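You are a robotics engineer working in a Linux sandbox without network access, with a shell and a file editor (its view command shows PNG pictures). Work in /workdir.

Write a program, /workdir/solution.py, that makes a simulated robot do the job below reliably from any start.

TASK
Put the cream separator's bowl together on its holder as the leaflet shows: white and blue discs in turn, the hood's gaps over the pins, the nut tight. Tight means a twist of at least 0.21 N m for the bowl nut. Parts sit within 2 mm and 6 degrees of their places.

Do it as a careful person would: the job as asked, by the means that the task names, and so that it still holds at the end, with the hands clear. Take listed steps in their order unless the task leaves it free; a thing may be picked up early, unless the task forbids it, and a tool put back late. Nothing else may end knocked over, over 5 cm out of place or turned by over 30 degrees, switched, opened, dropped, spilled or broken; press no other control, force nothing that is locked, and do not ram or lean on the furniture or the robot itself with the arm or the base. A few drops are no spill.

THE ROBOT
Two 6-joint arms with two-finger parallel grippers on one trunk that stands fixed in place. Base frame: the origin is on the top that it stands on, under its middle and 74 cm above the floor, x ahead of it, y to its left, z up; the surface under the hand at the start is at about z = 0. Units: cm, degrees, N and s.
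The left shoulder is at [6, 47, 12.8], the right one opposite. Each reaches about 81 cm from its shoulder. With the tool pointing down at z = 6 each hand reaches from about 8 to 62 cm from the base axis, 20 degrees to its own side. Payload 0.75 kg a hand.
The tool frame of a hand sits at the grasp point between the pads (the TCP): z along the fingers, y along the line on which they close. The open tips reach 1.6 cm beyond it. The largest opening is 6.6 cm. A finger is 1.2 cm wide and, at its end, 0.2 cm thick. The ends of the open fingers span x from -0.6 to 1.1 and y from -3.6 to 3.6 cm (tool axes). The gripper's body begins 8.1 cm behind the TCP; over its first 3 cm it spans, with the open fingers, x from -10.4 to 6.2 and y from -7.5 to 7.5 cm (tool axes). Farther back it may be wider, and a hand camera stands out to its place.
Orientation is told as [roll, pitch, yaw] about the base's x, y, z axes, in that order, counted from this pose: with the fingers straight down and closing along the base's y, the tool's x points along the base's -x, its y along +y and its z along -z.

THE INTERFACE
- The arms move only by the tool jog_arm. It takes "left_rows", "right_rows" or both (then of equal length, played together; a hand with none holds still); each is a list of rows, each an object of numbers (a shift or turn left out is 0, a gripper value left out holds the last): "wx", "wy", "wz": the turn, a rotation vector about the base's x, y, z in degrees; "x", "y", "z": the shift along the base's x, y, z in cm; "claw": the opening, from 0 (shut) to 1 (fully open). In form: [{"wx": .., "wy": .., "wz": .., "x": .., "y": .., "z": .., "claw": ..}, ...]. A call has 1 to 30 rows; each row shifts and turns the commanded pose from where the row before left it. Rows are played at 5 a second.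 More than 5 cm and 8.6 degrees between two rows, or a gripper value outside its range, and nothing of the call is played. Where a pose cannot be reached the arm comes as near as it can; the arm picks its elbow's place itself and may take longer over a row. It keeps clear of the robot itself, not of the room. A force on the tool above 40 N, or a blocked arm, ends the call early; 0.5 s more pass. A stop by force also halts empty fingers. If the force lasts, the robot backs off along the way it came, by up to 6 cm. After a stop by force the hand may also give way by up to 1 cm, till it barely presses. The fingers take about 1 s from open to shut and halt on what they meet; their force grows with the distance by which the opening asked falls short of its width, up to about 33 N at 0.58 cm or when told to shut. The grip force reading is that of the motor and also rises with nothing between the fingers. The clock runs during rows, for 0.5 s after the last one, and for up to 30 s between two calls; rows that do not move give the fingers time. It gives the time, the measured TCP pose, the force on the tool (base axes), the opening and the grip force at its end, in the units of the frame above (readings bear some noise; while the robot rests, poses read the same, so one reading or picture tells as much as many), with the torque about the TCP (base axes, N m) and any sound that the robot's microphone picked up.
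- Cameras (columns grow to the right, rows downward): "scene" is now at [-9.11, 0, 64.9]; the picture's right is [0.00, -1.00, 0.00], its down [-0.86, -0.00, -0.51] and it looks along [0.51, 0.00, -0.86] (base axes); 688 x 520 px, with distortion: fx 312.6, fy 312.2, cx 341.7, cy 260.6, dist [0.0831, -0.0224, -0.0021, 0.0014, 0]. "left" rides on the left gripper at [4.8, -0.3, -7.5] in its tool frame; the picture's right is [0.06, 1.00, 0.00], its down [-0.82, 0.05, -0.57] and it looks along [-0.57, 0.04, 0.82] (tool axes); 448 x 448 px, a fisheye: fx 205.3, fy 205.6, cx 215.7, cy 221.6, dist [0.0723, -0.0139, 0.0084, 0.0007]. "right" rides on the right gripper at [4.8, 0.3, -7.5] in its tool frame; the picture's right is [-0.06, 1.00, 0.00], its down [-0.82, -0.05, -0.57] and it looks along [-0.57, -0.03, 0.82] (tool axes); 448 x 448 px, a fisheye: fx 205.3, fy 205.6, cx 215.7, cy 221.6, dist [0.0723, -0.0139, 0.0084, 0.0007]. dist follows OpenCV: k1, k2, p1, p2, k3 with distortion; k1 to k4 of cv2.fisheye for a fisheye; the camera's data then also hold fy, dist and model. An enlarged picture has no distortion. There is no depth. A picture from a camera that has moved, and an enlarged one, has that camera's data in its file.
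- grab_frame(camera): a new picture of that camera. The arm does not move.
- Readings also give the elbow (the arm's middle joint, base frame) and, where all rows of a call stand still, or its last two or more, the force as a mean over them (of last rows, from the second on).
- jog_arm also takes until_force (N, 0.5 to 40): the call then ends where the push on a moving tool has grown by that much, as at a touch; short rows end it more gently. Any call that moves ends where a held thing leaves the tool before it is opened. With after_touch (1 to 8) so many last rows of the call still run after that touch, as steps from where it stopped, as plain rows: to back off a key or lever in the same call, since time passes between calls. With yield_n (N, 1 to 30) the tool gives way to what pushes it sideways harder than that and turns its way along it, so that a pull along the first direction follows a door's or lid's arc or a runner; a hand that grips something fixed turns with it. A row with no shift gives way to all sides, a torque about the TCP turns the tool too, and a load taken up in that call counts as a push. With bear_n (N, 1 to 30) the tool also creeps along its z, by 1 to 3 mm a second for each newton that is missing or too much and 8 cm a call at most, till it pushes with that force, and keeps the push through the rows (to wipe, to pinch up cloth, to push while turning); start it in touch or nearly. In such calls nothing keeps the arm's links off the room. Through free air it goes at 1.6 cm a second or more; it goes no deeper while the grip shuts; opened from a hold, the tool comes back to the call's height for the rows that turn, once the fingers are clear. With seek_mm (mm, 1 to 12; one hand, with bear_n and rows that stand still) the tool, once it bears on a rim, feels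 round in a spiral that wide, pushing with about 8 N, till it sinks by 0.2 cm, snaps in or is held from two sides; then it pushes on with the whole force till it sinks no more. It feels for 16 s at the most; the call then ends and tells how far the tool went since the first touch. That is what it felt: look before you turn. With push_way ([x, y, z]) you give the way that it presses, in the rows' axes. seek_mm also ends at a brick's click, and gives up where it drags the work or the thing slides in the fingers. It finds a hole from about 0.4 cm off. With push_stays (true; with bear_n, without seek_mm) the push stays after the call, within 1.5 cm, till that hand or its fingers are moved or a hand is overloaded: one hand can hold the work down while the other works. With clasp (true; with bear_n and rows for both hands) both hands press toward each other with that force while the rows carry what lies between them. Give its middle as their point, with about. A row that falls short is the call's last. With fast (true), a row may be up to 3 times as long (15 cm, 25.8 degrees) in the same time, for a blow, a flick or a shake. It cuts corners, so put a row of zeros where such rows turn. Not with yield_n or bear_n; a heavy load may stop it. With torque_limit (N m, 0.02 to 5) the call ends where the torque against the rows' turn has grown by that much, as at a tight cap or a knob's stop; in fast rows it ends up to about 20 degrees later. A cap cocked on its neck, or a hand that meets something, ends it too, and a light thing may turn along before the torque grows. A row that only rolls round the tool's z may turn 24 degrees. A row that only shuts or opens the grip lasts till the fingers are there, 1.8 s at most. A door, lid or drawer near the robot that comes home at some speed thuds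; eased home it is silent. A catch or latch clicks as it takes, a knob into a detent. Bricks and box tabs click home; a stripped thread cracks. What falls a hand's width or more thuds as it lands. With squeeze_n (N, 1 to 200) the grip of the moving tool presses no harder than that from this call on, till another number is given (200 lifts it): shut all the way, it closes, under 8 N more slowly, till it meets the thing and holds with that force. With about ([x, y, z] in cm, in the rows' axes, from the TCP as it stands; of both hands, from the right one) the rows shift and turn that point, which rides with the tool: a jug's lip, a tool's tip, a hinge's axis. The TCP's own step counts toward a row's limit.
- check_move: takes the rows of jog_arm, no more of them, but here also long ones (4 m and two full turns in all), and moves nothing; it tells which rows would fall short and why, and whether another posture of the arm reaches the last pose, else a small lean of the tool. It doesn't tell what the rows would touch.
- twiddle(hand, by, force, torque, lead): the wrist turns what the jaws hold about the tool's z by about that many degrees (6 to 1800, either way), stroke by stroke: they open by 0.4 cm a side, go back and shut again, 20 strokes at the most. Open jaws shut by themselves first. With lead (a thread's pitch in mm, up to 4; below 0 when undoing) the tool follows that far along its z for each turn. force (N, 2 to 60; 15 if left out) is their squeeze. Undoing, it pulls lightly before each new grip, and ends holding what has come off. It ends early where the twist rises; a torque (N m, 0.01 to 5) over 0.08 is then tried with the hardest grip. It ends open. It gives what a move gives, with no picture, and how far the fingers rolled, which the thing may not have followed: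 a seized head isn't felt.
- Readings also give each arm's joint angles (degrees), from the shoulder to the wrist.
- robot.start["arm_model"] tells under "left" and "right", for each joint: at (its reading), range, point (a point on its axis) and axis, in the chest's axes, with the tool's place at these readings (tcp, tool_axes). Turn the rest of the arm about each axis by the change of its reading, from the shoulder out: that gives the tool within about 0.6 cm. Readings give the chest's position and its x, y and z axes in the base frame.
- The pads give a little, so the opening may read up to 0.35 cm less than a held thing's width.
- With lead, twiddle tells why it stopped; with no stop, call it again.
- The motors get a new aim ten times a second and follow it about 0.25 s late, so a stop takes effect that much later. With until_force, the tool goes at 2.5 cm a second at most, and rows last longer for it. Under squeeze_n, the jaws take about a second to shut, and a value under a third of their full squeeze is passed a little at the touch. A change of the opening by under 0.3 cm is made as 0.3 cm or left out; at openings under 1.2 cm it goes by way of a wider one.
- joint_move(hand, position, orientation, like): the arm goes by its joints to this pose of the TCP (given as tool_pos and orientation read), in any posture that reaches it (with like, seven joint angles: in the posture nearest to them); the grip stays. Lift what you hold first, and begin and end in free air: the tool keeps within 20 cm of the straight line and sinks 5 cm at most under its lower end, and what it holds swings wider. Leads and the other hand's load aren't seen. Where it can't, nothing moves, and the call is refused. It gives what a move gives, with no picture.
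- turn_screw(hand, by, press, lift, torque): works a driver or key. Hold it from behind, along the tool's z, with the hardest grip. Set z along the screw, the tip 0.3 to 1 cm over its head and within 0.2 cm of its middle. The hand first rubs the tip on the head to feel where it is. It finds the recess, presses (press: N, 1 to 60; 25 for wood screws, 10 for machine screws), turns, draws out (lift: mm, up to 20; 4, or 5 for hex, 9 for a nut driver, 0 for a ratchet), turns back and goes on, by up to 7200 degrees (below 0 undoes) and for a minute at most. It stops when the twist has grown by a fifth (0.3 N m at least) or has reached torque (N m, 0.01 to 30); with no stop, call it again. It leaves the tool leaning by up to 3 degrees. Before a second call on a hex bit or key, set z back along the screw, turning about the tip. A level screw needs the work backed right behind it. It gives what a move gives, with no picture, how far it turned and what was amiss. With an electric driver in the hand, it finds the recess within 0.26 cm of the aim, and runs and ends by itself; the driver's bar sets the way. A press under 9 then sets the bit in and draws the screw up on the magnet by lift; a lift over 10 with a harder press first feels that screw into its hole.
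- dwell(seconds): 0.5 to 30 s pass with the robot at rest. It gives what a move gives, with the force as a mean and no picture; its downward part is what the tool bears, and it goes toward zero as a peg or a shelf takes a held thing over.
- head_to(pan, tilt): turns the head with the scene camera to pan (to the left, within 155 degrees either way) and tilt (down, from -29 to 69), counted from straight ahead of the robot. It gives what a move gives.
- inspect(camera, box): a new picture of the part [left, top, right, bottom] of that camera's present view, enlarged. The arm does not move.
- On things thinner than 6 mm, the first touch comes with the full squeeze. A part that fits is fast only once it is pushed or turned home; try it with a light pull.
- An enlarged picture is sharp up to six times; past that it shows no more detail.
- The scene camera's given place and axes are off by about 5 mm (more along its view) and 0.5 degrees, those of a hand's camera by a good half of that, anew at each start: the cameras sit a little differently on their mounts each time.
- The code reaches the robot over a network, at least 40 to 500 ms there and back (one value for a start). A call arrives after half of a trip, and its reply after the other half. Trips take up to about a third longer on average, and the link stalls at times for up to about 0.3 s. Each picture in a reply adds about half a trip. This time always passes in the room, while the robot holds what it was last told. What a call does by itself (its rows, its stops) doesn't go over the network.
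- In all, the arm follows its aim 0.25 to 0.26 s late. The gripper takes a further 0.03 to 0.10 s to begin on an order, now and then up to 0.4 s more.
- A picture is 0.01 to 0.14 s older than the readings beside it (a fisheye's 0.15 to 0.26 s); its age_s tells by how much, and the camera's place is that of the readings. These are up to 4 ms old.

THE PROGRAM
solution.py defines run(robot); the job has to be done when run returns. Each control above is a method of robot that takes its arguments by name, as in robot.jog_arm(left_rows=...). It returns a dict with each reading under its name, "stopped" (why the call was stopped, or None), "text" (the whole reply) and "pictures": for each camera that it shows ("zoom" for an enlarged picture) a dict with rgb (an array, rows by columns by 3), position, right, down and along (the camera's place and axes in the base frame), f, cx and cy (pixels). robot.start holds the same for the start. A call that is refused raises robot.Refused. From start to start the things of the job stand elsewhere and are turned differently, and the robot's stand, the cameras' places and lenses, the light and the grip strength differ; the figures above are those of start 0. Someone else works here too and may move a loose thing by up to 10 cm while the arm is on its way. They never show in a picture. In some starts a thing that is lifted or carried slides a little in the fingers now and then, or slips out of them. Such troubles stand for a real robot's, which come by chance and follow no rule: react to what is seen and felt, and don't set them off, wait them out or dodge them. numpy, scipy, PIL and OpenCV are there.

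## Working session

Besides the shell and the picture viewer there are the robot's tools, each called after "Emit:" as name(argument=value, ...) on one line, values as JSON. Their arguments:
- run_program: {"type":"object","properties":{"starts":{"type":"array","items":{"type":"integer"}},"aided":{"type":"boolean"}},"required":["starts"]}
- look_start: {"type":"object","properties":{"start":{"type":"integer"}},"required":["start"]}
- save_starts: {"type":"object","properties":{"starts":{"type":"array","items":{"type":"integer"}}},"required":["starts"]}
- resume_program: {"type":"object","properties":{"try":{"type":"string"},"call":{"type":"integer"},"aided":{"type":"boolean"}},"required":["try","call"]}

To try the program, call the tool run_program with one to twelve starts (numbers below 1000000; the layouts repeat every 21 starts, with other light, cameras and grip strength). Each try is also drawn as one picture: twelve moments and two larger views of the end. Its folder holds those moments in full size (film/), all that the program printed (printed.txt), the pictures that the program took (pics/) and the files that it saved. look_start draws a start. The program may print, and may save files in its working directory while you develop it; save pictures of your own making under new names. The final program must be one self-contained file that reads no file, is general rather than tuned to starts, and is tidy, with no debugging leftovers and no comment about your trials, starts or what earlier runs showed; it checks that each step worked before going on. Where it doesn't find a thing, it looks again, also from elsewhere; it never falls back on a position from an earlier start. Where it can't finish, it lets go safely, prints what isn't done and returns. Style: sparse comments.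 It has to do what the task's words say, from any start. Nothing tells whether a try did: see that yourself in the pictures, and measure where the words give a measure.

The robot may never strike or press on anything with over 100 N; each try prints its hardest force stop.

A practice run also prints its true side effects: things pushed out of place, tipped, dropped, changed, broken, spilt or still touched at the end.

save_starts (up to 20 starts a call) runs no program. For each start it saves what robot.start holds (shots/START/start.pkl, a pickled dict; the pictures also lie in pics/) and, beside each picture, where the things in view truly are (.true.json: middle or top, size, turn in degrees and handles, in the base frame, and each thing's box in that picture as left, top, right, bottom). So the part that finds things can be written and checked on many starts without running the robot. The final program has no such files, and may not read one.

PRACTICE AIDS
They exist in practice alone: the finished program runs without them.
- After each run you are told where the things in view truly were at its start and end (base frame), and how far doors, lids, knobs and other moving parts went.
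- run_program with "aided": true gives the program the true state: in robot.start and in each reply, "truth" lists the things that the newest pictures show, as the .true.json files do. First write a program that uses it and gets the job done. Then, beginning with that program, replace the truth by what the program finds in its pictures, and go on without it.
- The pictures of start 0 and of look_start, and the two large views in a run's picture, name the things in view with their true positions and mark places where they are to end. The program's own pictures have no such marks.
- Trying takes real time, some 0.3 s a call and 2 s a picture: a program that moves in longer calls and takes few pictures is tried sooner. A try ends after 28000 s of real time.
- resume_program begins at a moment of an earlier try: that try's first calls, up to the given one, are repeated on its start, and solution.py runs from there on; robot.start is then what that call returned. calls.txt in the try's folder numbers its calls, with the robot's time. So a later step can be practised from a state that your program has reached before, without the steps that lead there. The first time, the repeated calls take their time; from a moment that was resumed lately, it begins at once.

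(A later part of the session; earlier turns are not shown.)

```bash
cd /workdir; cat src/c_view.py src/d_arm.py
```

```text
# ------------------------------------------------------------------ seeing

def ramp(values, zero, one):
    return np.clip((values - zero) / (one - zero), 0, 1)


class View:
    """A picture with its lens and its camera's pose."""

    def __init__(self, picture):
        self.rgb, self.model, self.dist = picture["rgb"], picture.get("model"), picture.get("dist")
        self.f = np.array([picture["f"], picture.get("fy", picture["f"])])
        self.c = np.array([picture["cx"], picture["cy"]])
        u, _, v = np.linalg.svd(np.array([picture[k] for k in ("right", "down", "along")]).T)
        self.T = frame(u @ v, picture["position"])
        self.hand = np.eye(4)
        self.tone = np.sqrt(cv2.GaussianBlur(self.rgb.astype(np.float32), (0, 0), 0.6) + 8)
        self.slopes, self.tints = {}, {}

    def project(self, X):
        P = (X - self.T[:3, 3]) @ self.T[:3, :3]
        if self.model == "fisheye":
            r = np.maximum(np.hypot(P[..., 0], P[..., 1]), 1e-9)
            t, k = np.arctan2(r, P[..., 2]), self.dist
            q = np.minimum(t * t, 3)
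            t = t * (1 + q * (k[0] + q * (k[1] + q * (k[2] + q * k[3]))))
            return P[..., :2] * (t / r)[..., None] * self.f + self.c
        x, y = (P[..., k] / np.maximum(P[..., 2], 1e-3) for k in (0, 1))
        if self.model == "radial":
            k1, k2, p1, p2, k3 = self.dist
            q = np.minimum(x * x + y * y, 2.5)
            g = 1 + q * (k1 + q * (k2 + q * k3))
            x, y = (x * g + 2 * p1 * x * y + p2 * (q + 2 * x * x),
                    y * g + 2 * p2 * x * y + p1 * (q + 2 * y * y))
        return np.stack([x, y], -1) * self.f + self.c

    def ground(self, uv, z):
        """Where the ray through a pixel meets the level z."""
        d = (np.asarray(uv, float) - self.c) / self.f
        for _ in range(12):
            t = norm(d) + 1e-9
            way = self.T[:3, :3] @ (np.r_[d * np.sin(t) / t, np.cos(t)] if self.model == "fisheye" else np.r_[d, 1])
            d = d + 0.7 * (uv - self.project(self.T[:3, 3] + way)) / self.f
        return self.T[:3, 3] + way * (z - self.T[2, 3]) / way[2]

    def shows(self, uv, margin=4):
        h, w = self.rgb.shape[:2]
        ok = (uv > margin).all(-1) & (uv[..., 0] < w - margin) & (uv[..., 1] < h - margin)
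        if self.model == "fisheye":
            ok &= norm((uv - self.c) / self.f, axis=-1) < 1.17
        return ok

    @staticmethod
    def sample(image, uv):
        flat = np.clip(uv, -9, 9999).reshape(-1, 2).astype(np.float32)
        grid = np.resize(flat, (len(flat) // 512 + 1, 512, 2))
        out = cv2.remap(image, grid, None, cv2.INTER_LINEAR, borderMode=cv2.BORDER_REPLICATE)
        return out.reshape(-1, *image.shape[2:])[:len(flat)].reshape(*uv.shape[:-1], *image.shape[2:])

    def agreement(self, uv, n, blur):
        """How far the picture has an edge across n at each of these pixels, from -1 to 1."""
        if blur not in self.slopes:
            gx, gy = (cv2.Sobel(self.tone, cv2.CV_32F, a, 1 - a) / 8 for a in (1, 0))
            field = np.dstack([(gx * gx - gy * gy).sum(2), 2 * (gx * gy).sum(2), (gx * gx + gy * gy).sum(2)])
            field = cv2.GaussianBlur(field, (0, 0), 0.7)
            field = field[..., :2] / (field[..., 2:] + 0.08)
            self.slopes[blur] = cv2.GaussianBlur(field, (0, 0), blur) if blur else field
        g = self.sample(self.slopes[blur], uv)
        return g[..., 0] * (n[..., 0] ** 2 - n[..., 1] ** 2) + g[..., 1] * 2 * n[..., 0] * n[..., 1]

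    def tint(self, colour):
        """How far each pixel has this colour, from 0 to 1."""
        if not self.tints:
            soft = self.tone ** 2 - 8
            c = np.log(soft + 6)
            red, blue, light = c[..., 0] - c[..., 1], c[..., 2] - c[..., 1], c.mean(2)
            lit = light >= min(3.6, light.max())
            light = light - np.median(light[lit])
            cool = blue - red - np.clip(np.median((blue - red)[lit]) + 0.43, -0.2, 0)
            grey, glare = ramp(cool, 0.45, 0.25), ramp(soft[..., 1], 215, 250)
            self.tints = {"brass": ramp(blue - 0.45 * glare, -0.5, -0.75), "blue": ramp(cool, 0.25, 0.5),
                          "red": ramp(red, 0.6, 0.85) * ramp(blue, -0.9, -0.6), "black": ramp(light, -0.4, -0.8),
                          "white": ramp(cool, -0.38, -0.22) * ramp(light, -0.4, 0) * grey,
                          "steel": ramp(cool + 0.3 * light, -0.5, 0.1) * ramp(light, -0.8, -0.3) * grey}
        return self.tints[colour]

    def scale(self, p):
        return self.f[0] / norm(p - self.T[:3, 3])

    def crossings(self, uv, n, reach):
        """Offsets and strengths of the edges met along the normals."""
        s = np.arange(-reach - 1, reach + 1.01, 0.5)
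        line = uv[:, None] + n[:, None] * s[:, None]
        side = np.c_[-n[:, 1], n[:, 0]][:, None]
        left, mid, right = (self.sample(self.tone, line + k * side) for k in (-1.2, 0, 1.2))
        tone = (left + mid + right) / 3
        g = norm(tone[:, 2:] - tone[:, :-2], axis=2)
        along = norm(left - right, axis=2)[:, 2:-2] / 2.4
        a, b, c = g[:, :-2], g[:, 1:-1], g[:, 2:]
        strength = np.where((b >= a) & (b > c) & (b > 1.5 * along), b, 0)
        return s[2:-2] + np.clip(0.25 * (a - c) / np.minimum(a - 2 * b + c, -1e-6), -0.3, 0.3), strength

    def place(self, body):
        return self.T @ self.hand @ body.T if body.held else body.T

    def eye(self, body):
        """The camera's place in a body's frame."""
        return apply(inv(self.place(body)), self.T[:3, 3])

    def unhidden(self, W, bodies, grow):
        ok = self.shows(self.project(W))
        for body in bodies:
            if ok.any():
                ok[ok] = ~blocked(body.shape.solids, apply(inv(self.place(body)), W[ok]), self.eye(body), grow)
        return ok

    def outline(self, body, others=(), pitch=3.0):
        """The body's edge points that show: in its own frame, their directions and edge numbers."""
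        X, D, E = body.shape.edges(self.eye(body), self.f[0], pitch)
        ok = self.unhidden(apply(self.place(body), X), [other for other in others if other is not body], 0.08)
        return X[ok], D[ok], E[ok]

    def normals(self, T, X, D):
        uv = self.project(apply(T, X))
        t = unit(self.project(apply(T, X + 0.01 * D)) - uv)
        return uv, np.stack([t[..., 1], -t[..., 0]], -1)


def fit(view, bodies, camera=None, cover=(), reaches=(5, 4, 3, 2, 2, 1.5)):
    """Moves the bodies, and the camera if its sigma is given, till their edges meet the picture's."""
    everything = [*bodies, *cover]
    start = [b.T.copy() for b in bodies] + [view.T.copy()]
    sigma = np.concatenate([b.sigma for b in bodies] + [np.zeros(6) if camera is None else camera])
    prior = 1 / np.maximum(sigma, 1e-6) ** 2
    for turn, reach in enumerate(reaches):
        if turn % 2 == 0:
            marks = [view.outline(b, everything) for b in bodies]
            owner = np.concatenate([np.full(len(m[0]), k) for k, m in enumerate(marks)])
            if not len(owner):
                break
        uv, n = map(np.vstack, zip(*(view.normals(view.place(b), *m[:2]) for b, m in zip(bodies, marks))))
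        offsets, strength = view.crossings(uv, n, reach)
        merit = np.minimum(strength, 1.5) ** 0.7 * (strength > 0.12)
        for scale in (0.6 * reach, 0.4 * reach, 0.3 * reach):
            W = np.vstack([apply(view.place(b), m[0]) for b, m in zip(bodies, marks)])
            now = view.project(W)
            miss = offsets - ((now - uv) * n).sum(1)[:, None]
            weight = merit / (1 + (miss / scale) ** 2) ** 2
            pick = np.arange(len(W)), weight.argmax(1)
            miss, weight = miss[pick], weight[pick] * 2
            g = np.stack([((view.project(W + e) - now) * n).sum(1) for e in np.eye(3) * 1e-3], 1) * 1e3
            J = np.zeros((len(W), len(prior)))
            for k, b in enumerate(bodies):
                i = owner == k
                axes = (view.T @ view.hand)[:3, :3] if b.held else np.eye(3)
                J[i, 6 * k:6 * k + 6] = np.c_[np.cross(W[i] - view.place(b)[:3, 3], g[i]) @ axes, g[i] @ axes]
                if not b.held:
                    J[i, -6:] = -np.c_[np.cross(W[i] - view.T[:3, 3], g[i]), g[i]]
            drift = np.concatenate([gap(T, T0) for T, T0 in zip([b.T for b in bodies] + [view.T], start)])
            normal = J.T @ (J * weight[:, None]) + np.diag(prior)
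            step = np.linalg.solve(normal, J.T @ (weight * miss) - prior * drift).reshape(-1, 6)
            for b, s in zip([*bodies, view], step):
                b.T = nudged(b.T, s)
    for k, b in enumerate(bodies):
        mine = owner == k
        b.seen = mine.sum()
        b.support = np.mean((abs(miss[mine]) < 0.8) & (weight[mine] > 0.05)) if b.seen else 0.0


def grid(*axes):
    return np.stack(np.meshgrid(*axes, indexing="ij"), -1).reshape(-1, len(axes))


def span(half, step):
    return np.arange(-round(half / step), round(half / step) + 1) * step


def scan(view, W, D, pivot, steps, blur):
    """The agreement of edge points with the picture after each of these steps about the pivot."""
    n = view.normals(np.eye(4), W, D)[1]
    scores = []
    for part in np.array_split(steps, len(steps) * len(W) // 200000 + 1):
        R = Rotation.from_rotvec(part[:, :3]).as_matrix().transpose(0, 2, 1)
        P = (W - pivot) @ R + pivot + part[:, None, 3:]
        uv = view.project(P)
        if abs(steps[:, :3]).max() > 0.2:
            t = unit(view.project(P + 0.01 * D @ R) - uv)
            n = np.stack([t[..., 1], -t[..., 0]], -1)
        scores.append(view.agreement(uv, n, blur).mean(1))
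    return np.concatenate(scores)


def edge_points(view, bodies, others, most=250):
    marks = [(view.place(b), *view.outline(b, others)[:2]) for b in bodies]
    W, D = np.vstack([apply(T, X) for T, X, _ in marks]), np.vstack([D @ T[:3, :3].T for T, _, D in marks])
    keep = np.linspace(0, len(W) - 1, min(most, len(W))).astype(int)
    return W[keep], D[keep]


def shift_camera(view, bodies, others, steps, blur=1.0):
    W, D = edge_points(view, bodies, others)
    if len(W) > 10:
        step = steps[scan(view, W, D, view.T[:3, 3], steps, blur).argmax()]
        R = rot(-step[:3])
        view.T = frame(R @ view.T[:3, :3], view.T[:3, 3] - R @ step[3:])


def shift_body(view, body, others, steps, blur=1.0):
    W, D = edge_points(view, [body], others, 150)
    if len(W) > 10:
        T = view.place(body)
        T = nudged(T, steps[scan(view, W, D, T[:3, 3], steps, blur).argmax()])
        body.T = inv(view.T @ view.hand) @ T if body.held else T


def shifts(level, step, height=0.0, rise=0.4, turn=0):
    return grid([0], [0], span(rad(turn), rad(4)), span(level, step), span(level, step), span(height, rise))


def lines_shown(view, body, others):
    """How well a body's straight edges show, on both sides of its x axis."""
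    X, D, E = view.outline(body, others, 2.0)
    uv, n = view.normals(view.place(body), X, D)
    first = len(body.shape.circles)
    mine = (E >= first) & (E < first + len(body.shape.lines))
    mine[mine] = ~((norm(uv[mine, None] - uv[~mine], axis=2) < 3.5) & (abs(n[mine] @ n[~mine].T) > 0.8)).any(1)
    X, uv, n = X[mine], uv[mine], n[mine]
    contrast = norm(view.sample(view.tone, uv + 1.5 * n) - view.sample(view.tone, uv - 1.5 * n), axis=1)
    merit = view.agreement(uv, n, 0) * np.minimum(contrast, 1.5)
    sides = np.bincount(2 * (X[:, 0] > 0) + (X[:, 1] > 0), merit, 4).reshape(2, 2)
    return (1.5 * sides.min(1).sum() + 0.25 * sides.sum()) / np.sqrt(len(uv) + 10)


def gaps_shown(view, hood, others, angles):
    """For each turn of the hood, how far its flange's colour breaks off where the gaps would be."""
    W = apply(view.place(hood), rings([(3.88, 0.5)], 360))
    seen = view.unhidden(W + 0.05 * view.place(hood)[:3, 2], [hood, *others], 0.06)
    if seen.sum() < 50:
        return 0.0
    around, tone = rad(np.flatnonzero(seen)), view.sample(view.tone, view.project(W[seen]))
    usual = np.median(tone[abs(wrap(around[:, None] - around)).argsort(1)[:, :50]], axis=1)
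    odd = ramp(norm(tone - usual, axis=1), 1.5, 3) - 0.4
    off = deg(abs(wrap(around - angles[:, None], np.pi)))
    return 0.3 * np.select([off < 6.8, off < 11], [1, -1.5]) @ odd


def turn_body(view, body, others, angles):
    """Turns a body about its own axis by the angle at which it shows best."""
    turned = [Body(body.shape, body.T @ upright((0, 0, 0), angle), held=body.held) for angle in angles]
    others = [other for other in others if other is not body]
    scores = np.array([lines_shown(view, b, others) for b in turned])
    if body.shape is HOOD:
        scores += gaps_shown(view, body, others, angles)
    body.T = turned[np.argmax(scores - 0.01 * abs(angles))].T


def shift_ring(view, ring, others, steps):
    """Shifts a ring to where the picture gets lighter all round its outer edge."""
    outside, inside = (apply(ring.T, rings([(RING.radius + r, RING.cord)], 48)) for r in (0.32, 0.08))
    seen = view.unhidden(outside + UP * RING.cord, others, 0.3)
    outside, inside = (view.sample(view.tone, view.project(W + steps[:, None, 3:])).mean(2) for W in (outside, inside))
    ring.T = nudged(ring.T, steps[(np.minimum(outside - inside, 4) @ seen).argmax()])


def cord_shown(view, T, others):
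    """How far a ring's cord is black, and darker than both its sides in some colour, from 0 to 1."""
    core = apply(T, rings([(RING.radius, RING.cord)], 48))
    side = 0.45 * unit(np.cross(np.roll(core, 1, 0) - np.roll(core, -1, 0), core - view.T[:3, 3]))
    left, middle, right = (view.sample(view.tone, view.project(core + k * side)) for k in (-1, 0, 1))
    seen, black = view.unhidden(core, others, 0.3), view.sample(view.tint("black"), view.project(core))
    ridge = ramp((np.minimum(left, right) - middle).max(1), 0.2, 1.2)
    return ramp((ridge + 0.4 * black) @ seen / max(seen.sum(), 16), 0.45, 0.85)


def likeness(view, body, others=()):
    """How well a body's edges and colour agree with the picture; about 0 for chance and 1 at best."""
    T, kind = view.place(body), body.kind
    X, D, _ = view.outline(body, others)
    if len(X) < 12:
        return 0.0
    edges = view.agreement(*view.normals(T, X, D), 0).mean()
    if kind is None or kind.colour == "steel":
        return edges
    if kind.shape is RING:
        return edges * cord_shown(view, T, others)
    skin = apply(T, kind.skin)
    skin = skin[view.unhidden(skin, [b for b in others if b is not body] + [body] * int(view.eye(body)[2] > 0), -0.15)]
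    if len(skin) < 2:
        return 0.0
    return edges * ramp(view.sample(view.tint(kind.colour), view.project(skin)).mean(), 0.05, 0.35)


def blobs(view, kind, level, count, covers):
    """Pixels where a patch of about the kind's size and colour lies over the bench."""
    size = kind.radius * view.scale(view.ground(np.array(view.rgb.shape[1::-1]) / 2, 0)) / 2
    small = cv2.resize(view.tint(kind.colour), None, fx=0.5, fy=0.5, interpolation=cv2.INTER_AREA)
< truncated lines 299-333 >
...d(uv, height)
        if kind.shape is RING and abs(R[:, 2] @ unit(view.T[:3, 3] - middle)) < 0.3:
            continue
        body = Body(kind.shape, frame(R, middle - R @ kind.middle), kind=kind)
        W, D = edge_points(view, [body], others, 70)
        if len(W) > 12:
            scores = scan(view, W, D, middle, steps, max(1, round(view.scale(middle) * max(0.13, half / 25))))
            if scores.max() > best[0]:
                body.T = nudged(body.T, steps[scores.argmax()])
                best = scores.max(), body
    return best


def refine(view, body, others, tilt):
    """Brings a body that is roughly right onto the picture's edges."""
    steps = grid(*[span(rad(tilt), rad(2))] * 2, [0], *[span(0.3, 0.1)] * 2, [0])
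    steps[:, 3:] -= np.cross(steps[:, :3], view.place(body)[:3, :3] @ body.kind.middle)
    shift_body(view, body, others, steps)
    fit(view, [body], None, others, (3, 2))
    if body.kind.period:
        turn_body(view, body, others, span(body.kind.period / 2, rad(2)))
    fit(view, [body], None, others, (3, 2, 2, 1.5))


def find(views, kind, level=0.0, tilts=(0,), count=1, known=(), covers=()):
    """The things of a kind that show best in these views, each with its likeness as its support."""
    spots = sorted(((*blob, view) for view in views for blob in blobs(view, kind, level, count + 8, covers)),
                   key=lambda spot: -spot[0])
    chosen, turns = [], attitudes(kind, tilts)
    for _, uv, p, view in spots:
        margin = min(*uv, *(view.rgb.shape[1::-1] - uv)) / view.scale(p)
        twin = [c for c in chosen if norm(c[0] - p) < 2.5]
        if twin and twin[0][1] < min(margin, kind.radius + 3):
            twin[0][1:] = margin, uv, view
        elif not twin and len(chosen) < 2 * count + 8 and all(norm((p - b.p)[:2]) > 2 for b in known):
            chosen.append([p, margin, uv, view])
    rough = [(*rough_pose(view, kind, uv, level, turns, covers), view) for _, _, uv, view in chosen]
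    found = []
    for _, body, view in sorted(rough, key=lambda r: -r[0])[:count + 4]:
        if body is not None:
            body.sigma = spread(4 if len(tilts) > 1 else 0.3, 3, 0.5, 0.15 if len(tilts) < 4 else 0.5)
            refine(view, body, covers, 6 if len(tilts) > 1 else 0)
            shown = len(view.outline(body, covers)[0]) / (len(body.shape.edges(view.eye(body), view.f[0])[0]) + 1)
            body.support = likeness(view, body, covers) * ramp(shown, 0.1, 0.5)
            found.append(body)
    best = []
    for body in sorted(found, key=lambda b: -b.support):
        if all(norm((body.p - b.p)[:2]) > 2.5 for b in best):
            best.append(body)
    return best[:count]


# -------------------------------------------------------------------- arms

JOINTS = [0, 1, 3, 4, 5, 6]
DOWN = np.diag([-1.0, 1.0, -1.0])
FULL_OPENING = 6.6
TIP = 1.6
ARM_LENGTH = 60.6
FOREARM_BALLS = np.array([(0, 0, -z, 3) for z in range(0, 31, 5)])
# How far each joint trails its command, in degrees: always, and per cm of the hand's lever.
FRICTION = np.array([0.22, 0.1, 0.42, 0.09, 0.08, 0.2])
LOAD_FRICTION = np.array([0, 0.013, 0, 0, 0, 0])
LOAD_SAG = np.array([0, 0.025, 0.023, 0, 0, 0])


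class Trouble(Exception):
    """A step did not work."""


def heading(yaw, lean=0.0):
    """The tool pointing down and leaning toward yaw by so many degrees, its camera behind."""
    return rot(UP * yaw) @ rot([0, -rad(lean), 0]) @ DOWN


def raised(T, height):
    return frame(T[:3, :3], T[:3, 3] + UP * height)


def row(step):
    values = zip(("wx", "wy", "wz", "x", "y", "z"), np.r_[deg(step[:3]), step[3:]])
    return {key: float(value) for key, value in values if abs(value) > 1e-6} or {"z": 0.0}


def eased(length, step):
    """Shares of a way, row by row, that start and end gently."""
    t = np.linspace(0, 1, int(np.ceil(1.5 * length / step + 1.5)) + 1)[1:]
    return t * t * (3 - 2 * t)


class Arm:
    """An arm that is moved by true poses; it learns its friction and its readings' error."""

    def __init__(self, robot, side):
        self.robot, self.side = robot, side
        start, model = robot.start, robot.start["arm_model"][side]
        chest = frame(np.array(start["chest axes"]).T, start["chest position"])
        self.axes = unit(np.array(model["axis"])[JOINTS] @ chest[:3, :3].T)
        self.points = apply(chest, np.array(model["point"])[JOINTS])
        self.shoulder = self.points[1]
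        self.zero = np.array(model["at"])[JOINTS]
        self.first = self.pose_in(start)
        self.read(start)
        self.sag, self.friction = np.zeros(6), FRICTION.copy()
        self.command = self.forward(self.q + 0.7 * self.band(self.q)[0])[0]
        self.offset, self.error = np.zeros(6), np.zeros(6)
        self.held, self.wide = None, FULL_OPENING
        self.mount = self.find_mount(View(start["pictures"][side]))

    def pose_in(self, reply):
        turn = Rotation.from_euler("xyz", reply[self.side + "_orientation"], degrees=True)
        return frame(turn.as_matrix() @ DOWN, reply[self.side + "_tool_pos"])

    def read(self, reply):
        angles = np.array(reply[self.side + "_joint angles"])[JOINTS]
        self.q = self.inverse(self.pose_in(reply), angles)
        self.opening = reply[self.side + "_opening"]
        self.reply = reply

    def find_mount(self, view):
        """The camera's pose in the tool's frame, from the fingertips' edges."""
        view.T = inv(self.first) @ view.T
        tips = Body(fingers(self.opening)[1], np.eye(4), np.zeros(6))
        shift_camera(view, [tips], [], shifts(0.6, 0.06, 0.6, 0.15), 0.7)
        fit(view, [tips], spread(0.2, 0.2, 0.25, 0.25), reaches=(3, 2, 2, 1.5))
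        return view.T

    def forward(self, q):
        T, axes, points = np.eye(4), [], []
        for axis, point, angle in zip(self.axes, self.points, rad(q - self.zero)):
            axes.append(T[:3, :3] @ axis)
            points.append(apply(T, point))
            R = rot(axis * angle)
            T = T @ frame(R, point - R @ point)
        T = T @ self.first
        return T, rad(np.c_[axes, np.cross(axes, T[:3, 3] - np.array(points))].T)

    def inverse(self, T, q):
        for _ in range(25):
            F, J = self.forward(q)
            step = np.linalg.solve(J.T @ J + 1e-9 * np.eye(6), J.T @ gap(T, F))
            q = q + step / max(1, abs(step).max() / 25)
            if abs(step).max() < 0.01:
                break
        return q

    @property
    def T(self):
        return nudged(self.forward(self.q + self.offset)[0], self.error)

    def learn_offsets(self, T):
        """Finds small offsets of the joints' readings that about account for the tool's being seen at T."""
        weight = 1 / spread(0.25, 0.25, 0.2, 0.2)
        for _ in range(12):
            F, J = self.forward(self.q + self.offset)
            J = J * weight[:, None]
            self.offset += np.linalg.solve(J.T @ J + np.eye(6) / 4, J.T @ (weight * gap(T, F)) - self.offset / 4)

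    def seen_at(self, T):
        """Notes the error that the offsets leave at this place."""
        self.error = gap(T, self.forward(self.q + self.offset)[0])

    def forget_error(self):
        self.error = np.zeros(6)

    def bearing(self, p):
        return np.arctan2(p[1] - self.shoulder[1], p[0] - self.shoulder[0])

    def wrist(self, T):
        """From shoulder to wrist at this pose of the tool."""
        return apply(T @ inv(self.first), self.points[4]) - self.shoulder

    def stretch(self, T):
        """How far the wrist is from the shoulder by the elbow's reading."""
        return norm(self.wrist(T)) + 0.18 * self.offset[2]

    def forearm(self, T):
        """The wrist's frame at this pose of the tool, with z from the elbow to the wrist."""
        wrist = self.wrist(T)
        rise = np.arcsin(unit(wrist)[2]) - np.arccos(min(norm(wrist) / ARM_LENGTH, 1))
        return frame(swing(UP, unit(wrist * (1, 1, 0)) * np.cos(rise) + UP * np.sin(rise)), self.shoulder + wrist)

    def wrist_angles(self, T):
        """How far the wrist is bent and rolled, in degrees."""
        x, y, z = self.forearm(T)[:3, 2] @ T[:3, :3]
        return deg(np.arccos(z)), deg(abs(np.arctan2(y, -x)))

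    def twist(self, T):
        return wrap(yaw_of(T[:3, :3] @ DOWN) - self.bearing(T[:3, 3]))

    def strain(self, T):
        """How awkward a pose is for the arm; in the hundreds where it is out of reach."""
        stretch, (bend, roll) = self.stretch(T), self.wrist_angles(T)
        return ((roll / 70) ** 2 + 0.5 * max(stretch - 54, 0) ** 2 + 0.02 * max(bend - 105, 30 - bend, 0) ** 2
                + 500 * (stretch > 59.2 or roll > 160 or bend > 122))

    def balls(self):
        balls = hand_balls(max(self.opening, 3))
        if self.held:
            load = apply(self.held.T, rings(self.held.kind.profile, 8))
            balls = np.r_[balls, np.c_[load, np.full(len(load), 0.2)]]
        return balls

    # Ways are lists of true poses, one for each row.

    def line(self, A, B, step=2.0):
        d = gap(B, A)
        length = max(norm(d[3:]), deg(norm(d[:3])) * step / 6)
        return [nudged(A, d * s) for s in eased(length, step)] if length > 1e-3 else [B]

    def arc(self, A, B, step=3.5):
        """The way round the shoulder."""
        ends = []
        for T in (A, B):
            bearing, twist = self.bearing(T[:3, 3]), self.twist(T)
            lean = rotvec(rot(-UP * (bearing + twist)) @ T[:3, :3] @ DOWN)
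            ends.append(np.r_[bearing, twist, lean, norm((T[:3, 3] - self.shoulder)[:2]), T[2, 3]])
        a, d = ends[0], ends[1] - ends[0]
        length = norm([d[0] * max(ends[0][5], ends[1][5]), d[5], d[6]])
        turn = deg(max(norm([d[0] + d[1], *d[2:5]]), abs(d[1])))
        way = []
        for s in eased(max(length, turn * step / 7.5), step):
            bearing, twist, *lean, radius, z = a + d * s
            p = self.shoulder[:2] + radius * np.array([np.cos(bearing), np.sin(bearing)])
            way.append(frame(rot(UP * (bearing + twist)) @ rot(lean) @ DOWN, (*p, z)))
        return way

    def band(self, q):
        """The middle and half the width of the band of commands that leave the joints at q."""
        T, J = self.forward(q)
        lever = deg(J[5] - 12 * np.cross(J[:3].T, T[:3, 2])[:, 2])
        return self.sag + LOAD_SAG * lever, self.friction + LOAD_FRICTION * abs(lever)

    def commands_for(self, way):
        """Commands that lead the joints by their friction, the joints' last aim and their last directions."""
        q, commands = self.q, []
        middle, half = self.band(q)
        lead = np.clip((self.inverse(self.command, q) - q - middle) / half, -1, 1)
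        for T in way:
            aim = self.inverse(nudged(T, -self.error), q + self.offset) - self.offset
            middle, half = self.band(aim)
            lead = np.clip(lead + 15 * (aim - q) / half, -1, 1)
            q = aim
            commands.append(self.forward(q + middle + lead * half)[0])
        return commands, q, lead

    def idle(self):
        """The command that leaves the arm where it is, pressing on nothing."""
        return self.forward(self.q + self.band(self.q)[0])[0]

    def reaches(self, way):
        """Whether the robot's own limits allow this way."""
        commands = self.commands_for(way[:-4:len(way) // 26 + 1] + way[-4:])[0]
        rows = [row(gap(B, A)) for A, B in zip([self.command, *commands], commands)]
        try:
            return "fall short" not in self.robot.check_move(**{self.side + "_rows": rows})["text"]
        except self.robot.Refused:
            return False

    def play(self, commands, opening=None, **options):
        """Goes through these commands; tells whether they all ran in full."""
        whole = True
        while commands:
            rows, command = [], self.command
            while commands and len(rows) < 30:
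                step = gap(commands[0], command)
                parts = int(max(norm(step[3:]) / 4.9, deg(norm(step[:3])) / 8.5)) + 1
                rows.append(row(step / parts))
                command, commands = nudged(command, step / parts), commands[parts == 1:]
            if opening is not None:
                rows[0]["claw"], opening = opening / FULL_OPENING, None
            self.read(self.robot.jog_arm(**{self.side + "_rows": rows}, **options))
            self.command = command
            if self.reply["stopped"]:
                self.command = self.pose_in(self.reply)
                return False
            if "out of reach" in self.reply["text"]:
                self.command, whole = self.idle(), False
        return whole

    def follow(self, way, free=True, opening=None):
        commands, aim, lead = self.commands_for(way)
        if self.play(commands + commands[-1:], opening) and free and norm(self.reply[self.side + "_wrist_force"]) < 18:
            miss = np.clip(aim - self.q, -2, 2) * abs(lead)
            self.sag = np.clip(self.sag + np.where(abs(miss) > 0.5, 0.7, 0.45) * miss, -3, 3)
            self.friction = np.clip(self.friction + 0.12 * np.clip(miss, -0.3, 0.3) * lead, 0.03, 1)
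        if self.reply["stopped"]:
            raise Trouble(f"the {self.side} arm was stopped: {self.reply['stopped']}")

    def move(self, T, step=2.0, free=True):
        self.follow(self.line(self.T, T, step), free)

    def settle(self, T, within=0.06, tries=4, height=1.0):
        for _ in range(tries):
            if self.distance(T, height) < within:
                break
            self.move(T)

    def distance(self, T, height=1.0):
        """How far the tool is from a pose; height is the weight of the vertical part."""
        return norm(gap(T, self.T) * (6, 6, 6, 1, 1, height))

    def relax(self):
        self.play([self.idle()])

    def roll(self, angle, step=8.4, **options):
        """Rolls about the tool's z by so many degrees; tells whether it got there."""
        angles = np.linspace(0, rad(angle), int(abs(angle) / step) + 2)[1:]
        return self.play([self.command @ upright((0, 0, 0), a) for a in angles], **options)

    def claw(self, opening, force=None):
        self.play([self.command] * 2, opening, **({"squeeze_n": force} if force else {}))

    # The hand's camera.

    def view(self, picture):
        view = View(picture)
        view.T, view.hand = self.T @ self.mount, inv(self.mount)
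        return view

    def picture(self):
        return self.view(self.robot.grab_frame(camera=self.side)["pictures"][self.side])

    def enlarged(self, view, points, margin=12):
        uv = view.project(points)
        middle, half = (uv.min(0) + uv.max(0)) / 2, max(np.ptp(uv, axis=0).max() / 2 + margin, 38)
        size = view.rgb.shape[0]
        half = min(half, size / 2)
        corner = np.clip(middle - half, 0, size - 2 * half)
        box = [int(v) for v in (*corner, *(corner + 2 * half))]
        return self.view(self.robot.inspect(camera=self.side, box=box)["pictures"]["zoom"])

    def cover(self):
        return Body(fingers(self.opening)[0], np.eye(4), np.zeros(6), held=True)
```

```bash
cd /workdir; sed -n 292,340p src/c_view.py; cat src/e_room.py
```

```text
    return edges * ramp(view.sample(view.tint(kind.colour), view.project(skin)).mean(), 0.05, 0.35)


def blobs(view, kind, level, count, covers):
    """Pixels where a patch of about the kind's size and colour lies over the bench."""
    size = kind.radius * view.scale(view.ground(np.array(view.rgb.shape[1::-1]) / 2, 0)) / 2
    small = cv2.resize(view.tint(kind.colour), None, fx=0.5, fy=0.5, interpolation=cv2.INTER_AREA)
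    if kind.shape is RING:
        wide = cv2.morphologyEx(small, cv2.MORPH_OPEN, np.ones((int(size / 3) + 3,) * 2))
        peak = cv2.GaussianBlur(small - cv2.dilate(wide, np.ones((5, 5))), (0, 0), 0.8 * size)
    else:
        peak = cv2.GaussianBlur(small, (0, 0), 0.6 * size) - 0.8 * cv2.GaussianBlur(small, (0, 0), 1.5 * size)
    tops = np.argwhere((peak >= cv2.dilate(peak, np.ones((int(size) + 2,) * 2))) & (peak > 0.02))
    found = []
    for v, u in sorted(tops, key=lambda top: -peak[tuple(top)]):
        uv = np.array([u, v]) * 2 + 0.5
        p = view.ground(uv, level + kind.middle[2])
        near = (view.model != "fisheye" or view.scale(p) > 5) and -8 < p[0] < 64 and abs(p[1]) < 76
        if near and norm(view.project(p) - uv) < 3 and view.unhidden(p[None], [b for b in covers if b.held], -0.3)[0]:
            found.append((peak[v, u], uv, p))
        if len(found) == count:
            break
    return found


def attitudes(kind, tilts):
    yaws = np.arange(0, kind.period, rad(12 if kind.shape is NUT else 5)) if kind.shape in (NUT, HOLDER) else [0]
    out = []
    for tilt in rad(tilts):
        count = max(1, round(30 * np.sin(tilt)))
        for a in np.arange(count) * 2 * np.pi / count:
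            out += [rot([tilt * np.cos(a), tilt * np.sin(a), 0]) @ rot(UP * yaw) for yaw in yaws]
    return out


def rough_pose(view, kind, uv, level, turns, others):
    """The best of these attitudes for a thing that rests on the level near a pixel, and its score."""
    best, half = (-1, None), 0.5 + kind.radius * (1.1 if kind.shape is RING else 0.7)
    steps = shifts(half, max(0.2, half / 16))
    for R in turns:
        height = level - ((kind.bulk - kind.middle) @ R.T)[:, 2].min()
        middle = view.ground(uv, height)
        if kind.shape is RING and abs(R[:, 2] @ unit(view.T[:3, 3] - middle)) < 0.3:
            continue
        body = Body(kind.shape, frame(R, middle - R @ kind.middle), kind=kind)
        W, D = edge_points(view, [body], others, 70)
        if len(W) > 12:
            scores = scan(view, W, D, middle, steps, max(1, round(view.scale(middle) * max(0.13, half / 25))))
            if scores.max() > best[0]:


# -------------------------------------------------------------------- room

ORDER = ["base", "ring", "cone"] + ["white disc", "blue disc"] * 4 + ["white disc", "top disc", "hood", "nut"]
SPINDLE_TOP, STEP_TOP, FOOT_RADIUS = 12.0, 3.5, 10.5
# Where each part rests at first (height, tilts to try) and the likeness that leaves no doubt about it.
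RESTS = {"base": (0, (0, 11, 22), 0.52), "ring": (1.3, (0,), 0.68), "cone": (0, (0, 11, 22), 0.6),
         "white disc": (2, (0,), 0.8), "blue disc": (2, (0,), 0.6), "top disc": (2, (0,), 0.6),
         "hood": (0, (0, 11), 0.6), "nut": (0, (0,), 0.62)}
# The tilts that a fallen part may have.
LEANING, TOPPLED, OVERTURNED = (0, 11, 22, 33, 44), (88, 98, 108, 118), (136, 147, 158, 169, 180)
FALLS = {"ring": [LEANING], "nut": [LEANING[:3]], "white disc": [LEANING, OVERTURNED],
         "blue disc": [LEANING, OVERTURNED], "top disc": [LEANING, TOPPLED, OVERTURNED]}


def block(T, low, high, radius=0.0, x=0.0, y=0.0):
    """An obstacle: a prism along T's z whose plan is a rectangle grown by a radius."""
    return inv(T @ frame(p=UP * (low + high) / 2)), np.array([x, y, (high - low) / 2]), radius


def rod(a, b, radius, x=0.0):
    return block(frame(swing(UP, unit(b - a)), a), 0, norm(b - a) + radius, radius, x)


def clearance(blocks, poses, balls):
    """How far the balls, carried to each of the poses, stay from the blocks."""
    poses = np.array(poses)
    P = balls[:, :3] @ poses[:, :3, :3].transpose(0, 2, 1) + poses[:, None, :3, 3]
    least = np.full(P.shape[:2], np.inf)
    for back, half, radius in blocks:
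        x, y, z = np.moveaxis(abs(apply(back, P)) - half, 2, 0)
        plan = np.hypot(np.maximum(x, 0), np.maximum(y, 0)) + np.minimum(np.maximum(x, y), 0) - radius
        least = np.minimum(least, np.hypot(np.maximum(plan, 0), np.maximum(z, 0)) + np.minimum(np.maximum(plan, z), 0))
    return least - balls[:, 3]


class Room:
    """What stands on the bench, as far as the cameras have shown it."""

    def __init__(self, robot, arms):
        self.robot, self.arms = robot, arms
        self.holder = self.machine = self.leaflet = None
        self.boards, self.ring_rest, self.parts, self.stack, self.blanks, self.fallen = [], [], [], [], [], set()

    def enlarged(self, whole, points):
        uv = whole.project(points)
        box = np.clip(np.r_[uv.min(0), uv.max(0)], 0, whole.rgb.shape[1::-1] * 2)
        if min(box[2:] - box[:2]) < 40:
            return whole
        return View(self.robot.inspect(camera="scene", box=[int(v) for v in box])["pictures"]["zoom"])

    def survey(self, pan=0):
        """Looks over the bench with the head's camera."""
        self.robot.head_to(pan=pan, tilt=54)
        whole = View(self.robot.grab_frame(camera="scene")["pictures"]["scene"])
        views = [self.enlarged(whole, grid(xs, ys, (0, 8)))
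                 for xs in ((-4, 29), (24, 60)) for ys in ((-70, -20), (-24, 24), (20, 70))]
        if self.holder is None:
            self.holder = next((b for b in find(views, HOLDER_KIND) if b.support > 0.5), None)
            if self.holder is None:
                return
            self.holder.T, self.holder.sigma = upright(self.holder.p * (1, 1, 0), yaw_of(self.holder.T)), np.zeros(6)
        self.machine = self.machine or self.find_machine(whole)
        self.leaflet = self.leaflet or self.find_leaflet(whole)
        for kind in KINDS.values():
            self.find_parts(views, kind)
        if len(self.boards) < 2 and not self.stack:
            self.boards = [b for b in map(self.find_board, (1, -1)) if b]

    def missing(self, kind):
        """How many parts of this kind are neither in the bowl nor surely seen."""
        have = self.stack + [arm.held for arm in self.arms if arm.held] + [b for b in self.parts if b.sure]
        return ORDER.count(kind.name) - sum(b.kind is kind for b in have)

    def known(self, kind, without=None):
        """The parts whose places one of this kind cannot share; a ring may lie over any loose one."""
        return self.stack + [b for b in self.parts if b.sure and b is not without and kind.shape is not RING]

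    def search(self, views, kind, count, covers, without=None):
        """The parts of a kind that these views show, apart from those known; a fallen one may lie anyhow."""
        rests, known = [RESTS[kind.name][:2]], self.known(kind, without)
        if kind in self.fallen:
            rests += itertools.product((0, 1.2), FALLS.get(kind.name, [LEANING, TOPPLED]))
        found = [b for rest in rests for b in find(views, kind, *rest, count, known, [*covers, *self.stack])]
        for body in found:
            body.support -= 0.06 * (kind.colour == "steel" and tilt_of(body.T) > 30)
        bulk = np.c_[kind.bulk, np.zeros(len(kind.bulk))]
        found = [b for b in found if clearance(self.fixtures()[1:], [b.T], bulk).min() > -2.5]
        return sorted(found, key=lambda b: -b.support)

    def find_parts(self, views, kind, covers=()):
        """Adds the missing parts of a kind, doubtful ones too, where these views show them best."""
        count = self.missing(kind)
        if count <= 0:
            return
        found = self.search(views, kind, count + len(self.blanks), covers)
        for body in found:
            blanks = [tried for k, p, tried in self.blanks if k is kind and norm((p - body.p)[:2]) < 3]
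            body.support -= 0.2 * len(blanks)
            body.sure, body.tried = body.support > RESTS[kind.name][2], list(blanks[-1]) if blanks else []
        doubtful = [b for b in self.parts if b.kind is kind and not b.sure]
        known, best = self.known(kind), []
        for body in sorted(found + doubtful, key=lambda b: -b.support):
            if body.support > 0.25 and all(norm((body.p - b.p)[:2]) > 3 for b in known + best):
                best.append(body)
        self.parts = [b for b in self.parts if b not in doubtful] + best[:count]

    def forget(self, part, place):
        self.parts.remove(part)
        self.blanks.append((part.kind, place, part.tried))

    def pegs(self):
        return [p for b in self.boards for p in apply(b.T, pegs(np.sign(b.p[1] - self.holder.p[1])))]

    def on_peg(self, part):
        return any(norm((p - part.p)[:2]) < 1.5 for p in self.pegs())

    def astray(self, part):
        return part.kind in self.fallen and not self.on_peg(part)

    def off_axis(self, p):
        return norm((p - self.holder.p)[:2])

    def find_board(self, side):
        discs = np.array([b.p[:2] for b in self.parts if "disc" in b.kind.name and b.sure
                          and side * (b.p[1] - self.holder.p[1]) > 0])
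        if len(discs) < 4:
            return None

        def misses(T):
            offsets = discs[:, None] - apply(T, pegs(side))[:, :2]
            return offsets[np.arange(len(discs)), norm(offsets, axis=2).argmin(1)]
        poses = [upright((*disc, 2) - rot(UP * yaw) @ peg, yaw)
                 for yaw in rad(np.arange(0, 360, 1.5)) for peg in pegs(side) for disc in discs[:2]]
        T = min(poses, key=lambda T: (np.minimum(norm(misses(T), axis=1), 2) ** 2).sum())
        T[:2, 3] += np.median(misses(T), axis=0)
        return Body(board(side), T, spread(0, 1.5, 0.3, 0)) if np.median(norm(misses(T), axis=1)) < 0.7 else None

    def find_machine(self, whole):
        machine = next((b for b in find([whole], MACHINE_KIND) if b.support > 0.35), None)
        if machine is None:
            return None
        view = self.enlarged(whole, machine.p + grid((-14, 14), (-14, 14), (0, 20)))
        fit(view, [machine], reaches=(8, 6, 4, 3))

        def spouts(T):
            lines = [ends + side * unit(np.cross(ends[1] - ends[0], ends[0] - view.T[:3, 3]))
                     for ends in apply(T, SPOUTS) for side in (0.95, -0.95)]
            X, D, _ = view.outline(Body(Shape([], lines=lines), np.eye(4)), [machine], 2)
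            return view.agreement(*view.normals(np.eye(4), X, D), 1).sum() / np.sqrt(len(X) + 30) if len(X) else 0
        machine.T = max((upright(machine.p * (1, 1, 0), yaw) for yaw in rad(np.arange(0, 360, 2))), key=spouts)
        return machine

    def find_leaflet(self, whole):
        best, steps = (0.5, None), grid([0], [0], [0], span(14, 0.5), span(28, 0.5), [0])
        for yaw in rad(np.arange(-130, -49, 4)):
            leaflet = Body(LEAFLET, upright(self.holder.p + (25, 0, 0), yaw), spread(0, 3, 1, 0.1))
            scores = scan(whole, *edge_points(whole, [leaflet], [], 100), leaflet.p, steps, 1.5)
            if scores.max() > best[0]:
                leaflet.T = nudged(leaflet.T, steps[scores.argmax()])
                best = scores.max(), leaflet
        if best[1]:
            fit(whole, [best[1]])
        return best[1]

    def fixtures(self):
        """The obstacles that stay put, the bench first; those known only from afar are grown by their doubt."""
        mast = frame(p=(-1, 0, 0))
        out = [block(mast, -9, -0.5, 200), block(mast, 0, 70, 4.5), block(mast, 0, 2, 7)]
        for arm in self.arms:
            foot = frame(p=arm.shoulder * (1, 1, 0))
            out += [block(foot, 0, 1.5, FOOT_RADIUS), block(foot, 0, 6, 7), block(foot, 0, 16, 5)]
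        if self.holder:
            out.append(block(self.holder.T, 0, 1, 0, 5.2, 3.6))
        if self.machine:
            T = self.machine.T
            out += [block(T, 0, 3, 9.2), block(T, 0, 12, 7), block(T, 11, 20, 8.4), block(T, 23.5, 35, 12.5)]
            out += [rod(a, b, 2.2) for a, b in apply(T, SPOUTS)]
        if self.leaflet:
            T = self.leaflet.T
            out += [block(T @ frame(rot([-0.497, 0, 0])), 0, 31, 1.2, 21),
                    block(T @ frame(p=(0, 11, 0)), 0, 2, 0, 21, 9)]
        return out + [block(b.T, 0, 0.9, 0, 13.8, 9) for b in self.boards]

    def blocks(self, without=None):
        """All obstacles, the bench first, but for one part that is to be taken."""
        out = self.fixtures()
        out += [block(frame(p=p), -2, 2.5, 1.1) for p in self.pegs() if not without or norm((p - without.p)[:2]) > 1.5]
        in_bowl = without and self.stack and self.off_axis(without.p) < 3
        for body in self.parts + ([] if in_bowl else self.stack):
            if body is not without:
                profile = body.kind.profile
                out += [block(body.T, z0, z1, max(r0, r1)) for (r0, z0), (r1, z1) in zip(profile, profile[1:])]
        return out + [block(self.holder.T, 0, SPINDLE_TOP + 0.5, 0.7)] * bool(in_bowl)

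    def route(self, arm, B, anyhow=False):
        """The best way to a pose, over and around the obstacles; with anyhow, even one that is not quite free."""
        A, balls, blocks = arm.T, arm.balls(), self.blocks()

        def via(T, height, back):
            inward = (arm.shoulder - T[:3, 3]) * (1, 1, 0)
            rise = max(0, height - (apply(T, balls[:, :3])[:, 2] - balls[:, 3]).min())
            return frame(T[:3, :3], T[:3, 3] + UP * rise + unit(inward) * np.clip(norm(inward) - 22, 0, back))
        ways = [arm.arc(A, B)] if norm((A - B)[:3, 3]) < 6 else []
        for height, out, into in grid((8.5, 14.5, 21), (0, 7, 18), (0, 7, 18)):
            A1, B1 = via(A, height, out), via(B, height, into)
            ways.append(arm.line(A, A1, 2.5) + arm.arc(A1, B1) + arm.line(B1, B, 2.5))
        ends = clearance(blocks, [A, B], balls).min(0)
        wanted, least = np.minimum(ends, 3), np.minimum(ends - 0.6, 0.3)
        rated = []
        for way in ways:
            room = clearance(blocks, way, balls)
            steps = norm(np.diff([T[:3, 3] for T in [A, *way]], axis=0), axis=1) + 0.3
            cost = 0.1 * len(way) + steps @ (np.maximum(wanted - room, 0) ** 2).max(1)
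            cost += max(0, max(map(arm.stretch, way)) - max(58, arm.stretch(A), arm.stretch(B))) * 10
            rated.append((cost, (room > least).all(), way))
        rated.sort(key=lambda r: r[0])
        for _, free, way in rated:
            if free and clearance(blocks, [arm.forearm(T) for T in way], FOREARM_BALLS).min() > 0:
                return way
        if anyhow:
            return rated[0][2]
        raise Trouble(f"no free way for the {arm.side} arm")
```

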